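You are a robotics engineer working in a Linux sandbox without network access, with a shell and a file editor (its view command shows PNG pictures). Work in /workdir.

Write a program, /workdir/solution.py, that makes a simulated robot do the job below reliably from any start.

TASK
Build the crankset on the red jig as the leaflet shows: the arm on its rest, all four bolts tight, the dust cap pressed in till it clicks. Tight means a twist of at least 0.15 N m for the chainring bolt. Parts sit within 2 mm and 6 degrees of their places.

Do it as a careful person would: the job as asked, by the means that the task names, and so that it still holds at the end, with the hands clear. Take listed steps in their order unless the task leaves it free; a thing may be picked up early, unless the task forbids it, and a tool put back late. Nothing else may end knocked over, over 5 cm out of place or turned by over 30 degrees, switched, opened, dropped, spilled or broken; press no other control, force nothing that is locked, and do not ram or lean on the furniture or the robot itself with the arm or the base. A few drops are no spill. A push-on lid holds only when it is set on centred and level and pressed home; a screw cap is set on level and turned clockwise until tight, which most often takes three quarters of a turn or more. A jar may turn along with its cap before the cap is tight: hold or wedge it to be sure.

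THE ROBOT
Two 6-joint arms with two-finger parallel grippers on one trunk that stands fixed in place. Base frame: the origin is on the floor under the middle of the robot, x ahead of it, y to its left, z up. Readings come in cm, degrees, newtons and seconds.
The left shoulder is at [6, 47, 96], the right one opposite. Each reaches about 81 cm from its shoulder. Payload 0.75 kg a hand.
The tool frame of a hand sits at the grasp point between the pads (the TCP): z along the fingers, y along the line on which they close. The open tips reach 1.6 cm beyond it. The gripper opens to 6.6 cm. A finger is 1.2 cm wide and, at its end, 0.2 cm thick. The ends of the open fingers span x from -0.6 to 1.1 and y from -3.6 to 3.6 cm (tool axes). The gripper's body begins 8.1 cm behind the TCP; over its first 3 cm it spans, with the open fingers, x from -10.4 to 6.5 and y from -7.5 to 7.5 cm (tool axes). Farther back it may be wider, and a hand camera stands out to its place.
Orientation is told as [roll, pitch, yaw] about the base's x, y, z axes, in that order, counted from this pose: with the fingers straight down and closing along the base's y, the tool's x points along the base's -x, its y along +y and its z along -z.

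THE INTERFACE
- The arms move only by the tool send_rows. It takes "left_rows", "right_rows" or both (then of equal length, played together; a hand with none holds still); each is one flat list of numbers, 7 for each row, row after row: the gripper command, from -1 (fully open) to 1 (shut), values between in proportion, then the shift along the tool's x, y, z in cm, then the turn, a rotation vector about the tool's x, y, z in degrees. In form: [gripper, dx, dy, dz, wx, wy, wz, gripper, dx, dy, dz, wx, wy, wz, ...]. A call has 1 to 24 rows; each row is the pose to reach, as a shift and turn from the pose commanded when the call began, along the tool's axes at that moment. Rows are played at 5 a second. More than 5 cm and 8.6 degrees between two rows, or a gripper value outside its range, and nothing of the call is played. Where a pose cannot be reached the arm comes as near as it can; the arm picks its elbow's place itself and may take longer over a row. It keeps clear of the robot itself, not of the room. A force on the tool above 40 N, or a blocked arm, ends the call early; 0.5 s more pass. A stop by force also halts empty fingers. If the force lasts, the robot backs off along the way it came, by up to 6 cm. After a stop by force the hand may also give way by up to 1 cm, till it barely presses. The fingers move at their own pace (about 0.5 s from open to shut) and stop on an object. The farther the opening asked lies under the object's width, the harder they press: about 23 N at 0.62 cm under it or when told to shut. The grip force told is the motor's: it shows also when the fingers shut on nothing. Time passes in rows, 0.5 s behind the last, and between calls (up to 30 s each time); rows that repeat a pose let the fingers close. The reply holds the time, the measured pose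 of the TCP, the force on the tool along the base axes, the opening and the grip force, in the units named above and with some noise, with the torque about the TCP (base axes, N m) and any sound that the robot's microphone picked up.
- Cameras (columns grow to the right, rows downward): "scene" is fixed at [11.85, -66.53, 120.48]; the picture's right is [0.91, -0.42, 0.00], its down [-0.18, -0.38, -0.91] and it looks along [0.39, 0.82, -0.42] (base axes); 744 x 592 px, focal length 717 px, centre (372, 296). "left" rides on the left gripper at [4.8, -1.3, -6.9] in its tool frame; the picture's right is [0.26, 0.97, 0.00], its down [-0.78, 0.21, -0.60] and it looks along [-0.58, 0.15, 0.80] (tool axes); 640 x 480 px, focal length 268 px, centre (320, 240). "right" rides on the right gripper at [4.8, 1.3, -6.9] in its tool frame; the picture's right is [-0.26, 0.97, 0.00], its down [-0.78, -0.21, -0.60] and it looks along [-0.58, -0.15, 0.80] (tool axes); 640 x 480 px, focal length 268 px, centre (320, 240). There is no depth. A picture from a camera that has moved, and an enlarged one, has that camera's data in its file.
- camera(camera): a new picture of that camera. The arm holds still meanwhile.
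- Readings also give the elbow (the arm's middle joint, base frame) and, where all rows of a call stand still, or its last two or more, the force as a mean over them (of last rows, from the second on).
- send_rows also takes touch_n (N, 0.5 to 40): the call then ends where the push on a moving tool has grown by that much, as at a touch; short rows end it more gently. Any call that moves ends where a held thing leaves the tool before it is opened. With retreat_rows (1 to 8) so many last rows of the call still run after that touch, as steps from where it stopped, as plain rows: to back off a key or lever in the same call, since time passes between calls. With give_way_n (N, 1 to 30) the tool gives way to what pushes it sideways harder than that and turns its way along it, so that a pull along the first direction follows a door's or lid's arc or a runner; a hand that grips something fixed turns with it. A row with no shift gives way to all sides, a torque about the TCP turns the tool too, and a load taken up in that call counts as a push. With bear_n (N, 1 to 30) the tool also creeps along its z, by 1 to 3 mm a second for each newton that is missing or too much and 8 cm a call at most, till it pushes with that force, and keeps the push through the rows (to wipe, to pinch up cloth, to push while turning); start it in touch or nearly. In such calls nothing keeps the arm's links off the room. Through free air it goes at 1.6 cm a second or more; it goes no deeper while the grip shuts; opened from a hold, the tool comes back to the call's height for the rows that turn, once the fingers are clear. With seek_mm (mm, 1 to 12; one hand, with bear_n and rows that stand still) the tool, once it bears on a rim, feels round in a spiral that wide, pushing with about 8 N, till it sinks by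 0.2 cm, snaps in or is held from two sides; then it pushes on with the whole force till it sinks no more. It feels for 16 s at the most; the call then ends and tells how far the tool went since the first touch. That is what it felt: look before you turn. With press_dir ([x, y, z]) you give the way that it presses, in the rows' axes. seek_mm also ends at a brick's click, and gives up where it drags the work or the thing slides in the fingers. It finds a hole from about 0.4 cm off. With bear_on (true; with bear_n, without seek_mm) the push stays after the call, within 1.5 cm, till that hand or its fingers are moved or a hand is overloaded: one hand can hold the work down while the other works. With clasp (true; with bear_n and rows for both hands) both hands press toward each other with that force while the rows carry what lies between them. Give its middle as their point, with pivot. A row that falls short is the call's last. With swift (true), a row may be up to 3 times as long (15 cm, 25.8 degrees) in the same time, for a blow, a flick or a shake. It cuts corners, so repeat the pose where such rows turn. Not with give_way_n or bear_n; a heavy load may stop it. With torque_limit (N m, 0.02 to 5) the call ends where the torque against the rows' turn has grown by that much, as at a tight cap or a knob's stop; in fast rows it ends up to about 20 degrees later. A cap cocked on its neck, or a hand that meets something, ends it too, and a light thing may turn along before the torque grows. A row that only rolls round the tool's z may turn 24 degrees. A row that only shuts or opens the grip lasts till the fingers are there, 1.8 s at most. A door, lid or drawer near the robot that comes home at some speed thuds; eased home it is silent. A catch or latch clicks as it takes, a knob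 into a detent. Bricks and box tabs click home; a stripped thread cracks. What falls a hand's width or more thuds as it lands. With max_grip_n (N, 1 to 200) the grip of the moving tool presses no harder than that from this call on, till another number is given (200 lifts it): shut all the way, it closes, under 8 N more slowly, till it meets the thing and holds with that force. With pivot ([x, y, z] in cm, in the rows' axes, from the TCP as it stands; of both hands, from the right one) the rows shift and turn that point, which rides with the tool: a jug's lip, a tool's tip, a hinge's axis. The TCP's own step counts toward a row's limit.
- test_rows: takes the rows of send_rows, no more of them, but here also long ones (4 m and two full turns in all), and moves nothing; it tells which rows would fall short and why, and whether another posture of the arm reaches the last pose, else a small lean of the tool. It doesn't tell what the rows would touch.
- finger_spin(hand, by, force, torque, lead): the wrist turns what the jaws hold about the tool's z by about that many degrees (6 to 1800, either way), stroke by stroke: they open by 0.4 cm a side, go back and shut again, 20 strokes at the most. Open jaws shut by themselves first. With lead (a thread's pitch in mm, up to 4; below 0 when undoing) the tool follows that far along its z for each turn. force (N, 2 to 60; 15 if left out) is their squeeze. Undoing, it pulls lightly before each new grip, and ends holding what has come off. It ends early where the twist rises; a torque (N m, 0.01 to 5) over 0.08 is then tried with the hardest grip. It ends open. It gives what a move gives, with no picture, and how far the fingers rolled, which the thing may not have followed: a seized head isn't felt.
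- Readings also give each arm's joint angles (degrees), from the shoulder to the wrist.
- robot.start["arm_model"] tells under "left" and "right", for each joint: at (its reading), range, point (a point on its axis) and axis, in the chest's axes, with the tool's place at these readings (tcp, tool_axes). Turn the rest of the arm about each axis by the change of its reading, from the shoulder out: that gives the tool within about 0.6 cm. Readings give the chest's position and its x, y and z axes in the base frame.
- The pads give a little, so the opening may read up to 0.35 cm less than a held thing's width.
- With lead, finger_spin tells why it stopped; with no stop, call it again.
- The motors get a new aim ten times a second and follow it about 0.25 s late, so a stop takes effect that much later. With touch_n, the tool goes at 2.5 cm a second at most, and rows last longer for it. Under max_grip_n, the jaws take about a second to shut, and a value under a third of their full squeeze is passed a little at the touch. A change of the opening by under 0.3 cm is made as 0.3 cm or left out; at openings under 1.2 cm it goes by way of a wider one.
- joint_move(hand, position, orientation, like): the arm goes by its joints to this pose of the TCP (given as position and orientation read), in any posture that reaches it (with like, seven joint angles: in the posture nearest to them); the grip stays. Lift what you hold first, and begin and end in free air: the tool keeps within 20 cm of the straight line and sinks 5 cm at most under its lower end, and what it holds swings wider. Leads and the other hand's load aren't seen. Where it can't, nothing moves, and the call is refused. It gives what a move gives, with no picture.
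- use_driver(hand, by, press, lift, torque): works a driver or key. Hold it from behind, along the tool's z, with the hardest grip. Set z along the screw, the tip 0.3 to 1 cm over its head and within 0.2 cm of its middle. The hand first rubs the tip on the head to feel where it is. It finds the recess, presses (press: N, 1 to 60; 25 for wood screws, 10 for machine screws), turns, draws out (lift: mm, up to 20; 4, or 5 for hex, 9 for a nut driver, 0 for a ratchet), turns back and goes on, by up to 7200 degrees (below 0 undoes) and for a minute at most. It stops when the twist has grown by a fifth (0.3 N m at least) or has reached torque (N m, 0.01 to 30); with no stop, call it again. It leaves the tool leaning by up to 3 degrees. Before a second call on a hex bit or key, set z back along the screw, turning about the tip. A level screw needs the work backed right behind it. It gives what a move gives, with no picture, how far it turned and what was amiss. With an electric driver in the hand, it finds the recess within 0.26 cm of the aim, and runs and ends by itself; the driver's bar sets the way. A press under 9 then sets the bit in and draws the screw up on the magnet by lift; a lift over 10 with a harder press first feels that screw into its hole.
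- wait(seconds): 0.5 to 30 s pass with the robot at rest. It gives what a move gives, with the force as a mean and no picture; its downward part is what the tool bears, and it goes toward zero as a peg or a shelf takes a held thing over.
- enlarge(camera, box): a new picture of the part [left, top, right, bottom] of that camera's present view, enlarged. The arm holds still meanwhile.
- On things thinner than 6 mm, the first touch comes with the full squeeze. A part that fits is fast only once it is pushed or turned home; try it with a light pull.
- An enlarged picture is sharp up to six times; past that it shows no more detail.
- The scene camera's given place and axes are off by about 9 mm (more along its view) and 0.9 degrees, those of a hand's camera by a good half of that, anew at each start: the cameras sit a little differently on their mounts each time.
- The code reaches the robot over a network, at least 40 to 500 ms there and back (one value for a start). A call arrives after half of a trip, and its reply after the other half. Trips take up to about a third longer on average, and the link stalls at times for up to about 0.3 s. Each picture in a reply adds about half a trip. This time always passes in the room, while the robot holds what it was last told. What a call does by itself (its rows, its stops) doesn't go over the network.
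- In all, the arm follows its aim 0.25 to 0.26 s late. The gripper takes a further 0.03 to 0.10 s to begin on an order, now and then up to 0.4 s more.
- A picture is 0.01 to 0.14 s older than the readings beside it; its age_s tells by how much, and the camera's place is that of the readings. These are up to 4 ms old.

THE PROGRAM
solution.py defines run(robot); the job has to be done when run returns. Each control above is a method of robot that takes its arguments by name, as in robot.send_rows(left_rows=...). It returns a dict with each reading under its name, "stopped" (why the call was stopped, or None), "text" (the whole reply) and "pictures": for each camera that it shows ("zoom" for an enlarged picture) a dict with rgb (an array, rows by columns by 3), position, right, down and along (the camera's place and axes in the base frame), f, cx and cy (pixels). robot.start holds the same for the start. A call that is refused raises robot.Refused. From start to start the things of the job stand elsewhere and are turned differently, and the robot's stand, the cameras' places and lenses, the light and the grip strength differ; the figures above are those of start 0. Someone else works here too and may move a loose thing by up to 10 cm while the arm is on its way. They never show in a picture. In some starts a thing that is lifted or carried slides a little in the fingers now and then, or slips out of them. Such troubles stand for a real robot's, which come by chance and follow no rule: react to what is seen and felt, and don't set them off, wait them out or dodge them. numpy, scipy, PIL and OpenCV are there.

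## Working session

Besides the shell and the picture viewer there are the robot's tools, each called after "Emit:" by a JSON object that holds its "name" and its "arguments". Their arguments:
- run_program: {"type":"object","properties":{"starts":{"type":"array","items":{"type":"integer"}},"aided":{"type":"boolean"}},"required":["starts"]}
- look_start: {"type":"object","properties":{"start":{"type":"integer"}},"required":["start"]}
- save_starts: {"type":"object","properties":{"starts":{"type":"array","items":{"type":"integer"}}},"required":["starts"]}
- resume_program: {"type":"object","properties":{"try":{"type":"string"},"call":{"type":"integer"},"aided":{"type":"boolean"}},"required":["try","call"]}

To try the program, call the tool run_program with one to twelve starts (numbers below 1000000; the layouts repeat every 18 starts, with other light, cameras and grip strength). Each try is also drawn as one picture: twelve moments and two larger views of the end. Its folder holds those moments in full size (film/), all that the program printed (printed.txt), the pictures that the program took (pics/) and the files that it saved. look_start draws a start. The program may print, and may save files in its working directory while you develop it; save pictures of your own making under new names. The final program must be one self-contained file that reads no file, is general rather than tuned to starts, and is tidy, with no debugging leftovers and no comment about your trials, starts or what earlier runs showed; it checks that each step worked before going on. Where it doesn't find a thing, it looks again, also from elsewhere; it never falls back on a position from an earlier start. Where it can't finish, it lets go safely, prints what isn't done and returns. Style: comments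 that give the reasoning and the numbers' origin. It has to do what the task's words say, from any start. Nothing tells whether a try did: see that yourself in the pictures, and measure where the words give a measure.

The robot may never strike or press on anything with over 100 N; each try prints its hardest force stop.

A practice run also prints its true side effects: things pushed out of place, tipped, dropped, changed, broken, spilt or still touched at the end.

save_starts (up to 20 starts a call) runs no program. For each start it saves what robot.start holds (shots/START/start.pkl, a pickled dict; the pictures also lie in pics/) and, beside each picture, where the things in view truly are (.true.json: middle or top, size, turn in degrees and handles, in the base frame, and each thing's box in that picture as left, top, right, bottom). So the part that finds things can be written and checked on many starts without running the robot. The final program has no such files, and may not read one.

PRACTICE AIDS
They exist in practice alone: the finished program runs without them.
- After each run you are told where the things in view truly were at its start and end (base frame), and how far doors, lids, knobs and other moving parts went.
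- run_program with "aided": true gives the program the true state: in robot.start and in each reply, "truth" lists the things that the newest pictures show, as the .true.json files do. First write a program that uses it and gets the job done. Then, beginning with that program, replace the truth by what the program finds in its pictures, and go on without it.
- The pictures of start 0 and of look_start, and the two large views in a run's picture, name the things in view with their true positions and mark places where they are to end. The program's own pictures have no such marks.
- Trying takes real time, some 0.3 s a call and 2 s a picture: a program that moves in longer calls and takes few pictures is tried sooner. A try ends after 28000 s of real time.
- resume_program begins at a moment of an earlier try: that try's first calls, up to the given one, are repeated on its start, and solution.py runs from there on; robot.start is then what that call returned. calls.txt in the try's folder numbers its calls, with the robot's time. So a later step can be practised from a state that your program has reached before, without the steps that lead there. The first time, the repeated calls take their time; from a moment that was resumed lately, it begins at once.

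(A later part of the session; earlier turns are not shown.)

```bash
cd /workdir; cat src/c_vision.py src/d_shapes.py
```

```text
# ---------------------------------------------------------------------------------------------
# Seeing.  The metal parts mirror their surroundings, so they are found by their edges: a shape
# is a list of edge points with their directions, which is matched and then fitted to a picture.
# ---------------------------------------------------------------------------------------------


def arc(centre, radius, count, start=0.0, end=360.0):
    a = start + (np.arange(count) + 0.5) * (end - start) / count
    return np.c_[np.asarray(centre) + polar(radius, a), polar(np.sign(end - start), a + 90)]


def segment(a, b, count, margin=0.1):
    a, b = np.asarray(a, float), np.asarray(b, float)
    t = np.linspace(margin, 1 - margin, count)[:, None] if count != 1 else np.array([[0.5]])
    return np.c_[a + t * (b - a), np.tile((b - a) / norm(b - a), (count, 1))]


def moved(m, edges):
    return np.c_[apply(m, edges[:, :3]), edges[:, 3:] @ m[:3, :3].T]


def prism(corners, bottom, top, eye, count, margin=0.1):
    """Top edges of an upright prism (corners counter-clockwise), and the foot where it shows."""
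    edges = []
    for a, b in zip(corners, np.roll(corners, -1, 0)):
        edges.append(segment((*a[:2], top), (*b[:2], top), count, margin))
        if (eye[0] - a[0]) * (b[1] - a[1]) - (eye[1] - a[1]) * (b[0] - a[0]) > 0:
            edges.append(segment((*a[:2], bottom), (*b[:2], bottom), count, margin))
    return np.vstack(edges)


def plate(outline, bottom, top, eye):
    """Silhouette of a flat plate (material left of its outline): the foot where a wall shows."""
    shows = ((eye - outline[:, :3]) * np.cross(outline[:, 3:], UP)).sum(1) > 0
    edges = outline.copy()
    edges[:, 2] = np.where(shows, bottom, top)
    return edges


def facing(eye, radius, z, count, half=75):
    """The arc of a circle about the z axis that lies toward `eye`."""
    toward = np.degrees(np.arctan2(eye[1], eye[0]))
    return arc((0, 0, z), radius, count, toward - half, toward + half)


def wall(eye, radius, bottom, top, sides, foot):
    """The two side lines of a cylinder about the z axis, and the near arc of its foot."""
    far = np.hypot(eye[0], eye[1])
    if far < 1.3 * radius:
        return np.zeros((0, 6))
    toward, half = np.degrees(np.arctan2(eye[1], eye[0])), np.degrees(np.arccos(radius / far))
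    return np.vstack([segment(polar(radius, a, bottom), polar(radius, a, top), sides, 0.15)
                      for a in (toward - half, toward + half)]
                     + [facing(eye, radius, bottom, foot, half)])


def unhidden(edges, eye, drums):
    """Leave out the points that lie behind upright cylinders (x, y, radius, bottom, top)."""
    p, keep = edges[:, :3], np.ones(len(edges), bool)
    d = eye - p
    a = (d[:, :2] ** 2).sum(1) + 1e-9
    dz = np.where(np.abs(d[:, 2]) < 1e-9, 1e-9, d[:, 2])
    for x, y, radius, bottom, top in drums:
        o = p[:, :2] - (x, y)
        b = (o * d[:, :2]).sum(1)
        room = b * b - a * ((o * o).sum(1) - (radius - 0.01) ** 2)
        root = np.sqrt(np.maximum(room, 0))
        t0, t1 = (bottom + 0.01 - p[:, 2]) / dz, (top - 0.01 - p[:, 2]) / dz
        enter = np.maximum.reduce([(-b - root) / a, np.minimum(t0, t1), 0 * a])
        keep &= (room <= 0) | (enter >= np.minimum((-b + root) / a, np.maximum(t0, t1)))
    return edges[keep]


def behind(points, eye, body, margin=0.0):
    """Which points a convex body hides.  A body: outward normals, and a point on each face."""
    normals, anchors = (np.array(part, float) for part in body)
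    room = (normals * anchors).sum(1) + margin - points @ normals.T
    rate = (eye - points) @ normals.T
    t = room / np.where(np.abs(rate) < 1e-9, 1e-9, rate)
    return np.where(rate < 0, t, 0).max(-1).clip(0) < np.where(rate >= 0, t, 1).min(-1)


def finger_bodies(width):
    return [([(0, 0, 1), (0, -s, -0.097), (0, s, 0.45), (1, 0, 0.215), (-1, 0, 0.352)],
             [(0, 0, 1.6), (0, s * width / 2, 1.6), (0, s * (width / 2 + 0.25), 1.6),
              (0.8, 0, 1.6), (-0.15, 0, 1.6)]) for s in (1, -1)]


def sample(image, at, border=cv2.BORDER_REPLICATE):
    at = at.astype(np.float32)
    if at.ndim == 2:
        return sample(image, at[:, None], border)[:, 0] if len(at) else image[:0, 0]
    return np.concatenate([cv2.remap(image, at[i:i + 30000, :, 0], at[i:i + 30000, :, 1],
                                     cv2.INTER_LINEAR, borderMode=border)
                           for i in range(0, len(at), 30000)])


class View:
    """A hand camera's picture, with the arm's joint angles when it was taken."""

    def __init__(self, arm, picture):
        self.arm, self.width = arm, arm.width
        self.rgb = np.asarray(picture["rgb"])
        self.f = picture["f"]
        self.centre = np.array([picture["cx"], picture["cy"]]) - 0.5
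        self.size = np.array(self.rgb.shape[1::-1])
        self.q = backward(arm.shoulder, camera_pose(picture) @ inv(nominal_mount(arm.side)))
        # The square root evens out edges in light and in shade.
        self.image = cv2.GaussianBlur(np.sqrt(self.rgb.astype(np.float32) / 255), (0, 0), 0.8)
        self.flows = {}

    @property
    def tool(self):
        return self.arm.true_pose(self.q)

    @property
    def camera(self):
        return self.tool @ self.arm.mount

    def project(self, in_camera):
        return self.centre + self.f * in_camera[..., :2] / np.maximum(in_camera[..., 2:], 0.3)

    def pixels(self, points):
        p = np.asarray(points, float)
        return self.project(apply(inv(self.camera), p.reshape(-1, 3))).reshape(p.shape[:-1] + (2,))

    def on_level(self, pixels, z):
        """Where the rays through these pixels meet the level z."""
        c, p = self.camera, (np.asarray(pixels, float) - self.centre) / self.f
        rays = np.concatenate([p, np.ones(p.shape[:-1] + (1,))], -1) @ c[:3, :3].T
        return c[:3, 3] + rays * ((z - c[2, 3]) / np.minimum(rays[..., 2:], -1e-3))

    def shows(self, points, margin=0.04):
        """Which of these points lie in the picture and not behind a finger."""
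        u = self.pixels(points)
        seen = np.all((u > 3) & (u < self.size - 4), -1)
        for body in finger_bodies(self.width):
            seen &= ~behind(apply(inv(self.tool), points), self.arm.mount[:3, 3], body, margin)
        return seen

    def trace(self, m, edges):
        """Pixels and picture normals of edge points whose frame is m in the camera's."""
        u = self.project(apply(m, edges[:, :3]))
        d = self.project(apply(m, edges[:, :3] + 0.01 * edges[:, 3:])) - u
        d /= norm(d, axis=1)[:, None] + 1e-12
        return u, np.c_[d[:, 1], -d[:, 0]]

    def edges_of(self, shape, pose):
        edges = shape(apply(inv(pose), self.camera[:3, 3]))
        return edges[self.shows(apply(pose, edges[:, :3]))]

    def scale(self, point):
        """Pixels to the cm at that point."""
        return self.f / max(apply(inv(self.camera), point)[2], 1.0)

    def flow(self, blur):
        """Edge direction at each pixel (as a doubled angle), the same for weak and strong edges."""
        if blur not in self.flows:
            if 0 not in self.flows:
                gx, gy = (cv2.Sobel(self.image, -1, *k, scale=1 / 8) for k in ((1, 0), (0, 1)))
                xx, xy, yy = (gx * gx).sum(2), (gx * gy).sum(2), (gy * gy).sum(2)
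                grain = 6 * np.median((xx + yy)[::4, ::4]) + 4e-5
                self.flows[0] = np.dstack([xx - yy, 2 * xy]) / (xx + yy + grain)[..., None]
            if blur:
                self.flows[blur] = cv2.GaussianBlur(self.flows[0], (0, 0), blur)
        return self.flows[blur]

    def nearest_edges(self, u, n, reach, image=None):
        """The strongest step within `reach` pixels along each normal; near ones count more."""
        s = np.arange(-np.ceil(reach) - 1.5, np.ceil(reach) + 1.51, 0.5)
        v = sample(self.image if image is None else image, u[:, None] + n[:, None] * s[:, None])
        g = (v[:, 4:] - v[:, :-4]) / 2
        g = norm(g, axis=2) if g.ndim == 3 else np.maximum(g, 0)
        s, rows = s[2:-2], np.arange(len(u))
        peaks = (g[:, 1:-1] >= g[:, :-2]) & (g[:, 1:-1] >= g[:, 2:])
        k = np.argmax(peaks * np.sqrt(g[:, 1:-1]) * np.exp(-0.5 * (s[1:-1] / reach) ** 2), 1) + 1
        a, b, c = g[rows, k - 1], g[rows, k], g[rows, k + 1]
        off = s[k] + 0.5 * np.clip(0.5 * (a - c) / np.minimum(a - 2 * b + c, -1e-9), -1, 1)
        found = u + n * off[:, None]
        along = (sample(self.flow(0), found) * doubled(n)).sum(1)
        return found, peaks[rows, k - 1] & (along > 0.35)


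def doubled(n):
    return np.stack([n[..., 0] ** 2 - n[..., 1] ** 2, 2 * n[..., 0] * n[..., 1]], -1)


def likeness(view, edges, poses, blur):
    """For each of many poses, how well the picture's edges run along the shape's (-1 to 1)."""
    m = (inv(view.camera) @ poses).astype(np.float32)
    e = edges.astype(np.float32)
    p = e[:, :3] @ m[:, :3, :3].transpose(0, 2, 1) + m[:, None, :3, 3]
    t = e[:, 3:] @ m[:, :3, :3].transpose(0, 2, 1)
    d = t[..., :2] * p[..., 2:] - p[..., :2] * t[..., 2:]
    d /= np.sqrt(d[..., :1] ** 2 + d[..., 1:] ** 2) + 1e-9
    seen = sample(view.flow(blur), view.project(p), cv2.BORDER_CONSTANT)
    return -(seen * doubled(d)).sum((1, 2)) / max(len(edges), 1)


def climb(score, spread, count=500, rounds=6):
    """Cross-entropy search: draw around the best guesses so far.  score(guesses, 0..1)."""
    rng, spread = np.random.default_rng(0), np.asarray(spread, float)
    guesses = rng.normal(size=(3 * count, len(spread))) * spread
    guesses[0] = 0
    for i in range(rounds):
        best = guesses[np.argsort(-score(guesses, i / rounds))[:30]]
        scatter = 0.4 * np.cov(best.T) + np.diag(spread ** 2) * 1e-4 + 1e-12 * np.eye(len(spread))
        noise = rng.normal(size=(count, len(spread))) @ np.linalg.cholesky(scatter).T
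        guesses = np.vstack([best, best[rng.integers(30, size=count)] + noise])
    return guesses[np.argmax(score(guesses, 0.999))]


class Fit:
    """A shape's pose, the share of its edge points that were found, and those points."""

    def __init__(self, pose, share, seen, sights):
        self.pose, self.share, self.seen, self.sights = pose, share, seen, sights


def fit(views, shape, pose, spread, reaches=(4, 3, 2, 2), prior=None, image=None):
    """Draw a shape onto the nearest edges.  spread: how far it may leave `prior`, in its axes."""
    prior, weight = pose if prior is None else prior, 1 / np.asarray(spread, float) ** 2
    for reach in reaches:
        sights, total = [], 0
        for view in views:
            edges = view.edges_of(shape, pose)
            total += len(edges)
            if len(edges):
                u, n = view.trace(inv(view.camera) @ pose, edges)
                found, ok = view.nearest_edges(u, n, reach, image)
                sights.append((view, edges[ok, :3], found[ok], n[ok]))
        near = 0
        for _ in range(4):
            h, g, near = np.diag(weight), weight * to_steps(inv(prior) @ pose), 0
            for view, points, found, n in sights:
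                m = inv(view.camera) @ pose
                p = apply(m, points)
                miss = ((view.project(p) - found) * n).sum(1)
                pull = (view.f / p[:, 2:]
                        * np.c_[n, -(n * p[:, :2]).sum(1) / p[:, 2]]) @ m[:3, :3]
                j = np.c_[pull, np.radians(np.cross(points, pull))]
                # Neighbouring points err alike, so all of them count as some 30 free ones.
                sigma = max(0.5, reach / 4)
                w = min(1, 30 / max(len(miss), 1)) / (sigma ** 2 + miss ** 2)
                h, g = h + j.T @ (w[:, None] * j), g + j.T @ (w * miss)
                near += (np.abs(miss) < max(0.8, 0.012 * view.scale(pose[:3, 3]))).sum()
            pose = pose @ from_steps(-np.linalg.solve(h, g))
    return Fit(pose, near / max(total, 1), total, sights)


def find(view, shape, guess, spread, prior_spread=None, count=500):
    """Search about a guess, then fit.  The shape is searched in all axes with a spread."""
    spread = np.asarray(spread, float)
    edges = view.edges_of(shape, guess)
    if len(edges) < 8:
        return Fit(guess, 0.0, len(edges), [])
    edges = edges[::max(1, len(edges) // 110)]
    coarse = 4 if view.scale(guess[:3, 3]) * spread[:2].max() > 12 else 2

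    def score(steps, stage):
        blur = (coarse, 2, 1)[int(3 * stage)]
        return (likeness(view, edges, guess @ from_steps(steps), blur)
                - 0.002 * ((steps / spread) ** 2).sum(1))

    pose = guess @ from_steps(climb(score, spread, count))
    return fit([view], shape, pose, spread if prior_spread is None else prior_spread,
               (3, 2, 2), guess)


def scan(view, shape, guess, radius, yaws=(0,), keep=3):
    """The likeliest level poses within `radius` of a guess, best first."""
    step = 2.5 / view.scale(guess[:3, 3])
    line = np.arange(-radius, radius + step, step)
    grid = np.stack(np.meshgrid(line, line), -1).reshape(-1, 2)
    moves = from_steps(np.c_[grid, np.zeros((len(grid), 4))])
    scores = []
    for yaw in yaws:
        pose = guess @ turn(2, yaw)
        edges = shape(apply(inv(pose), view.camera[:3, 3]))
        scores.append(likeness(view, edges[::max(1, len(edges) // 60)], moves @ pose, 2))
    scores, poses = np.array(scores), []
    for _ in range(keep):
        k, i = np.unravel_index(np.argmax(scores), scores.shape)
        poses.append(moves[i] @ guess @ turn(2, yaws[k]))
        alike = np.abs(wrap(np.array(yaws) - yaws[k])) < 45
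        scores[np.ix_(alike, norm(grid - grid[i], axis=1) < max(0.3, 3 * step))] = -1
    return poses


# ---------------------------------------------------------------------------------------------
# The things of the job, with their measured sizes.  A shape gives the edges seen from `eye`.
# ---------------------------------------------------------------------------------------------

TABLE = 74.0
HOLE_ANGLES = (45.0, 135.0, 225.0, 315.0)
HOLES = polar(5.2, np.array(HOLE_ANGLES))  # a 104 mm bolt circle

# Jig: origin on the table amid the four posts, x toward the rest.
PLATE = np.array([(-6.18, -6.18), (18.98, -6.18), (18.98, 6.18), (-6.18, 6.18)])
PLATE_TOP, POST_TOP, POST_RADIUS = 1.16, 4.2, 1.205
POCKET_FLATS = 1.44
REST_X, REST_TOP = 14.5, 6.3
JIG_DRUMS = ([(x, y, POST_RADIUS, PLATE_TOP, POST_TOP) for x, y, _ in HOLES]
             + [(REST_X, 0, POST_RADIUS, PLATE_TOP, REST_TOP)])

# Crank board: origin on the table under its middle, x along the crank's arm, y away from us.
BOARD = np.array([(-16.0, -10.0), (16.0, -10.0), (16.0, 10.0), (-16.0, 10.0)])
BOARD_TOP = 1.7


def hexagon(flats, first_corner=0.0):
    return polar(flats / np.sqrt(3), first_corner + 60 * np.arange(6))


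def finger_edges(width):
    """The three sharp outlines of each finger: its end, its back and its outer front."""
    edges = []
    for s in (1, -1):
        def point(x, out, z):
            return x, s * (width / 2 + out), z
        for a, b, count in ((point(0.78, 0, 1.6), point(-0.15, 0, 1.6), 8),
                            (point(-0.15, 0, 1.6), point(-2.3, 0.594, -4.5), 20),
                            (point(1.68, 1.97, -2.5), point(0.816, 0.244, 1.6), 20)):
            edges.append(segment(*((b, a) if s > 0 else (a, b)), count, 0.8 / count))
    return np.vstack(edges)


def jig_shape(eye):
    edges = [prism(PLATE, 0.2, PLATE_TOP, eye, 22, 0.04), arc((REST_X, 0, REST_TOP), POST_RADIUS, 20)]
    for hole in HOLES:
        edges.append(arc(hole + POST_TOP * UP, POST_RADIUS, 30))
    return unhidden(np.vstack(edges), eye, JIG_DRUMS)


def board_shape(eye):
    return prism(BOARD, 0.25, BOARD_TOP, eye, 36, 0.03)


def about(shape, m):
    """The same shape, told in a frame that lies at m in its own."""
    return lambda eye: moved(inv(m), shape(apply(m, eye)))


NUT_FLATS, FLANGE, NUT_HEIGHT, BARREL = 1.4, 0.3, 1.68, 0.492
SPACER_RADIUS, SPACER_HEIGHT = 0.79, 0.355
BOLT_LENGTH, SHANK_LENGTH, HEAD_RADIUS, SHANK_RADIUS = 1.9, 1.1, 0.65, 0.39
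CAP_RADIUS, CAP_HEIGHT, PLUG_LENGTH = 1.4, 1.3, 0.6
RING_THICKNESS, SPIDER_THICKNESS, HUB_TOP = 0.3, 0.5, 2.7

# Heights over the table at which the parts sit on the jig.
NUT_SEAT = POST_TOP - FLANGE
NUT_TOP = NUT_SEAT + NUT_HEIGHT
SPACER_SEAT = POST_TOP + RING_THICKNESS
LARGE_RING_SEAT = SPACER_SEAT + SPACER_HEIGHT
CRANK_SEAT = LARGE_RING_SEAT + RING_THICKNESS


def post_shape(eye):
    return np.vstack([arc((0, 0, 0), POST_RADIUS, 48),
                      prism(hexagon(POCKET_FLATS, 30), 0, 0, np.zeros(3), 6, 0.15)])


def barrel_shape(eye, bottom=FLANGE, foot=10):
    """What shows of a sleeve nut above the level `bottom`."""
    return np.vstack([wall(eye, BARREL, bottom, NUT_HEIGHT - 0.15, 7, foot),
                      arc((0, 0, NUT_HEIGHT), 0.437, 28), arc((0, 0, NUT_HEIGHT), 0.372, 24)])


def nut_shape(eye):
    return unhidden(np.vstack([prism(hexagon(NUT_FLATS), 0, FLANGE, eye, 6, 0.15), barrel_shape(eye)]),
                    eye, [(0, 0, BARREL - 0.01, FLANGE, NUT_HEIGHT - 0.12)])


def nut_side_shape(eye):
    far, near = (0, FLANGE) if eye[2] > 0 else (FLANGE, 0)
    edges = [prism(hexagon(NUT_FLATS), far, near, eye, 5, 0.15), arc((0, 0, 0), 0.372, 16),
             wall(eye, BARREL, FLANGE, NUT_HEIGHT, 16, 0), arc((0, 0, NUT_HEIGHT - 0.06), 0.485, 30)]
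    return unhidden(np.vstack(edges), eye, [(0, 0, BARREL - 0.01, FLANGE, NUT_HEIGHT - 0.06),
                                            (0, 0, NUT_FLATS / 2, 0, FLANGE)])


def spacer_shape(eye):
    return np.vstack([arc((0, 0, SPACER_HEIGHT), SPACER_RADIUS, 48),
                      wall(eye, SPACER_RADIUS, 0, SPACER_HEIGHT, 0, 18),
                      arc((0, 0, SPACER_HEIGHT), 0.565, 30)])


def head_shape(eye):
    """A bolt's head: its rounded rim shows as the flat's edge in front, as an outline behind."""
    return np.vstack([facing(-eye, 0.639, 1.86, 24, 85), facing(eye, 0.591, BOLT_LENGTH, 20, 80),
                      wall(eye, HEAD_RADIUS, SHANK_LENGTH, 1.8, 6, 18),
                      arc((0, 0, BOLT_LENGTH), 0.373, 24)])


def bolt_shape(eye):
    shank = wall(eye, SHANK_RADIUS, 0.13, SHANK_LENGTH, 6, 10)
    return np.vstack([head_shape(eye), unhidden(shank, eye, [(0, 0, HEAD_RADIUS, SHANK_LENGTH, 1.8)])])


def bolt_side_shape(eye):
    edges = [wall(eye, SHANK_RADIUS, 0, SHANK_LENGTH, 12, 0), arc((0, 0, 0), 0.3, 16),
             wall(eye, HEAD_RADIUS, SHANK_LENGTH, BOLT_LENGTH, 10, 0),
             arc((0, 0, SHANK_LENGTH), HEAD_RADIUS, 30), arc((0, 0, BOLT_LENGTH), 0.6, 30)]
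    return unhidden(np.vstack(edges), eye, [(0, 0, SHANK_RADIUS - 0.01, 0, SHANK_LENGTH),
                                            (0, 0, HEAD_RADIUS - 0.01, SHANK_LENGTH, BOLT_LENGTH)])


def cap_shape(eye):
    return np.vstack([arc((0, 0, CAP_HEIGHT - 0.15), CAP_RADIUS, 48),
                      wall(eye, CAP_RADIUS, PLUG_LENGTH, CAP_HEIGHT - 0.15, 0, 18),
                      arc((0, 0, CAP_HEIGHT), CAP_RADIUS - 0.15, 40)])


def lobe_shape(eye):
    """The end of one of the spider's arms, in a sleeve nut's frame with x outward."""
    lobe = moved(shift(-5.2, 0, NUT_HEIGHT + 0.07), LOBE_OUTLINE)
    return np.vstack([plate(lobe, lobe[0, 2] - SPIDER_THICKNESS, lobe[0, 2], eye),
                      arc((0, 0, lobe[0, 2]), 0.53, 24), arc((0, 0, NUT_HEIGHT), 0.372, 24)])


def hub_shape(eye):
    return np.vstack([arc((0, 0, HUB_TOP), 1.87, 40), arc((0, 0, HUB_TOP), 1.145, 40)])


def stack_shape(level):
    """The jig with its four nuts, of which all above `level` shows."""
    def shape(eye):
        nuts = [moved(shift(*seat), barrel_shape(eye - seat, level - NUT_SEAT, 0))
                for seat in HOLES + NUT_SEAT * UP]
        return np.vstack(nuts + [jig_shape(eye)[::2]] * (level == POST_TOP))
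    return shape


def ring_shape(teeth, inner, pitch, tip):
    """A chainring: origin in the middle of its underside, holes at 45 degrees to the axes."""
    outline = []
    for hole, a in zip(HOLES, HOLE_ANGLES):
        outline += [arc(hole, 0.545, 14, 360, 0), arc(hole, 0.93, 10, a + 105, a + 255),
                    arc((0, 0, 0), inner, 14, a + 76, a + 14)]
    for a in np.arange(teeth) * 360 / teeth:
        outline += [arc(polar(pitch, a), 0.408, 3, a + 255, a + 105),
                    arc((0, 0, 0), tip, 1, a, a + 360 / teeth)]
    outline = np.vstack(outline)
    return lambda eye: plate(outline, 0, RING_THICKNESS, eye)


LOBE_OUTLINE = np.vstack([segment((2.75, -1.34, 0), (5.33, -1.01, 0), 8),
                          arc((5.2, 0, 0), 1.016, 12, -80, 80),
                          segment((5.33, 1.01, 0), (2.75, 1.34, 0), 8)])
SPIDER_OUTLINE = np.vstack([moved(turn(2, a), LOBE_OUTLINE) for a in HOLE_ANGLES])
SPIDER_HOLES = np.vstack([arc(hole + SPIDER_THICKNESS * UP, 0.53, 16) for hole in HOLES])
ARM_OUTLINE = np.vstack([segment((2, -1.79, 0), (17, -1.14, 0), 26, 0.02),
                         arc((17, 0, 0), 1.14, 10, -85, 85),
                         segment((17, 1.14, 0), (2, 1.79, 0), 26, 0.02)])
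ARM_BODY = ([(0, 0, 1), (0, 0, -1), (-1, 0, 0), (1, 0, 0), (0.04, 1, 0), (0.04, -1, 0)],
            [(0, 0, 2.6), (0, 0, 1.1), (0, 0, 0), (18, 0, 0), (0, 1.9, 0), (0, -1.9, 0)])


def crank_shape(eye):
    """The crank: origin amid the spider's underside, x along the arm."""
    spider = np.vstack([plate(SPIDER_OUTLINE, 0.02, SPIDER_THICKNESS, eye), SPIDER_HOLES])
    spider = unhidden(spider[~behind(spider[:, :3], eye, ARM_BODY, 0.1)], eye,
                      [(0, 0, 2.0, 0.6, HUB_TOP)])
    return np.vstack([spider, plate(ARM_OUTLINE, 1.23, 2.57, eye), arc((17, 0, 2.57), 0.77, 12),
                      arc((0, 0, HUB_TOP), 1.87, 24), arc((0, 0, HUB_TOP), 1.145, 24)])


# ---------------------------------------------------------------------------------------------
# How each kind of part is taken.  Grasps are tabled by heading (in the part's frame) and lean.
# ---------------------------------------------------------------------------------------------

HEADING_STEP = 10
HEADINGS = np.arange(0, 360, HEADING_STEP)
LEANS = np.arange(0, 56, 5)


def grasp_at(point, heading, lean):
    """The fingers astride `point`, their lowest corners level with it.

    A finger's end runs from x = -0.15 to 0.8.  Leaning, the part goes toward the lower corner.
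    """
    sine = np.sin(np.radians(lean))
    drop = (0.475 - 0.4 * abs(sine)) * abs(sine)
    return shift(*(point + drop * UP)) @ tool_axes(heading, lean) @ shift(-0.32 - 0.4 * sine, 0, -1.6)


class Kind:
    """width: between the pads.  period: the turn that leaves it the same.  blocks: its bulk.
    grip(heading): where the fingers' ends go and which way the hand leans (1 or -1), or None."""

    def __init__(self, name, shape, width, period, blocks, grip):
        self.name, self.shape, self.width, self.period = name, shape, width, period
        self.blocks = np.array(blocks, float)
        self.round = period == HEADING_STEP
        x, _, _, half, _, radius, _, top = self.blocks[0]
        self.middle, self.size = np.array([x, 0, top / 2]), np.hypot(half + radius, top / 2)
        self.small = self.size < 3
        self.depth_tolerance = 0.07 if top < 1 else 0.14
        self.upright, self.forms = self, [self]
        self.grasps = np.tile(np.eye(4), (len(HEADINGS), len(LEANS), 1, 1))
        self.taken = np.array([grip(heading) is not None for heading in HEADINGS])
        for i in np.flatnonzero(self.taken):
            point, way = grip(HEADINGS[i])
            self.grasps[i] = [grasp_at(np.array(point), HEADINGS[i], way * lean) for lean in LEANS]

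    def may_lie(self, shape, tilt, height, grip, slant):
        """Add the form in which it lies on its side, its foot toward x and `height` up.

        The hand comes from the top end's side, `grip` from the foot, camera down or camera up.
        Let go with less than `slant`, the part rocks onto its foot.
        """
        lie = shift(self.middle[2], 0, height) @ turn(1, -tilt) @ turn(2, 30)
        point = (self.middle[2] - grip, 0, 0.12)
        form = Kind(self.name, about(shape, inv(lie)), self.width, 360,
                    [(0, 0, 0, 0.25, 0, 0.75, 0, 1.4)], {0: (point, 1), 180: (point, -1)}.get)
        form.upright, form.slants = self, np.linspace(0, slant, 4)
        form.stood = np.array([shift(z=0.012 * s) @ turn(1, -s) @ turn(2, 30) @ inv(lie)
                               for s in form.slants])
        self.forms.append(form)


def pillar(x, y, radius, bottom, top):
    """A block is (x, y, yaw, half length, half width, corner radius, bottom, top)."""
    return x, y, 0, 0, 0, radius, bottom, top


def rim_grip(radius):
    """A ring is pinched across its rim, midway between two lobes."""
    return lambda h: (polar(radius, h + 90, -0.15), 1) if h % 90 == 0 else None


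NUT = Kind("sleeve nut", nut_shape, 2 * BARREL, 60, [pillar(0, 0, 0.8, 0, NUT_HEIGHT)],
           lambda h: ((0, 0, 0.55), 1))
SPACER = Kind("spacer", spacer_shape, 2 * SPACER_RADIUS, HEADING_STEP,
              [pillar(0, 0, SPACER_RADIUS, 0, SPACER_HEIGHT + 0.2)], lambda h: ((0, 0, 0.0), 1))
BOLT = Kind("bolt", bolt_shape, 2 * HEAD_RADIUS, HEADING_STEP,
            [pillar(0, 0, HEAD_RADIUS, 0, BOLT_LENGTH)], lambda h: ((0, 0, 1.3), 1))
CAP = Kind("dust cap", cap_shape, 2 * CAP_RADIUS, HEADING_STEP,
           [pillar(0, 0, CAP_RADIUS, 0, CAP_HEIGHT)], lambda h: ((0, 0, 0.68), 1))
SMALL_RING = Kind("small chainring", ring_shape(32, 5.5, 6.45, 6.74), 0.95, 90,
                  [pillar(0, 0, 6.74, 0, RING_THICKNESS)], rim_grip(6.05))
LARGE_RING = Kind("large chainring", ring_shape(40, 6.8, 8.06, 8.35), 1.26, 90,
                  [pillar(0, 0, 8.35, 0, RING_THICKNESS)], rim_grip(7.5))
CRANK = Kind("crank", crank_shape, 3.4, 360,
             [(8.5, 0, 0, 8.5, 0, 1.7, 0, HUB_TOP), (0, 0, 45, 5.2, 0, 1.1, 0, SPIDER_THICKNESS),
              (0, 0, 135, 5.2, 0, 1.1, 0, SPIDER_THICKNESS)],
             lambda h: ((4.5, 0, 1.15), 1) if h % 180 == 0 else None)
NUT.may_lie(nut_side_shape, 99, 0.74, 1.1, 24)
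BOLT.may_lie(bolt_side_shape, 90, 0.58, 1.6, 6)
```

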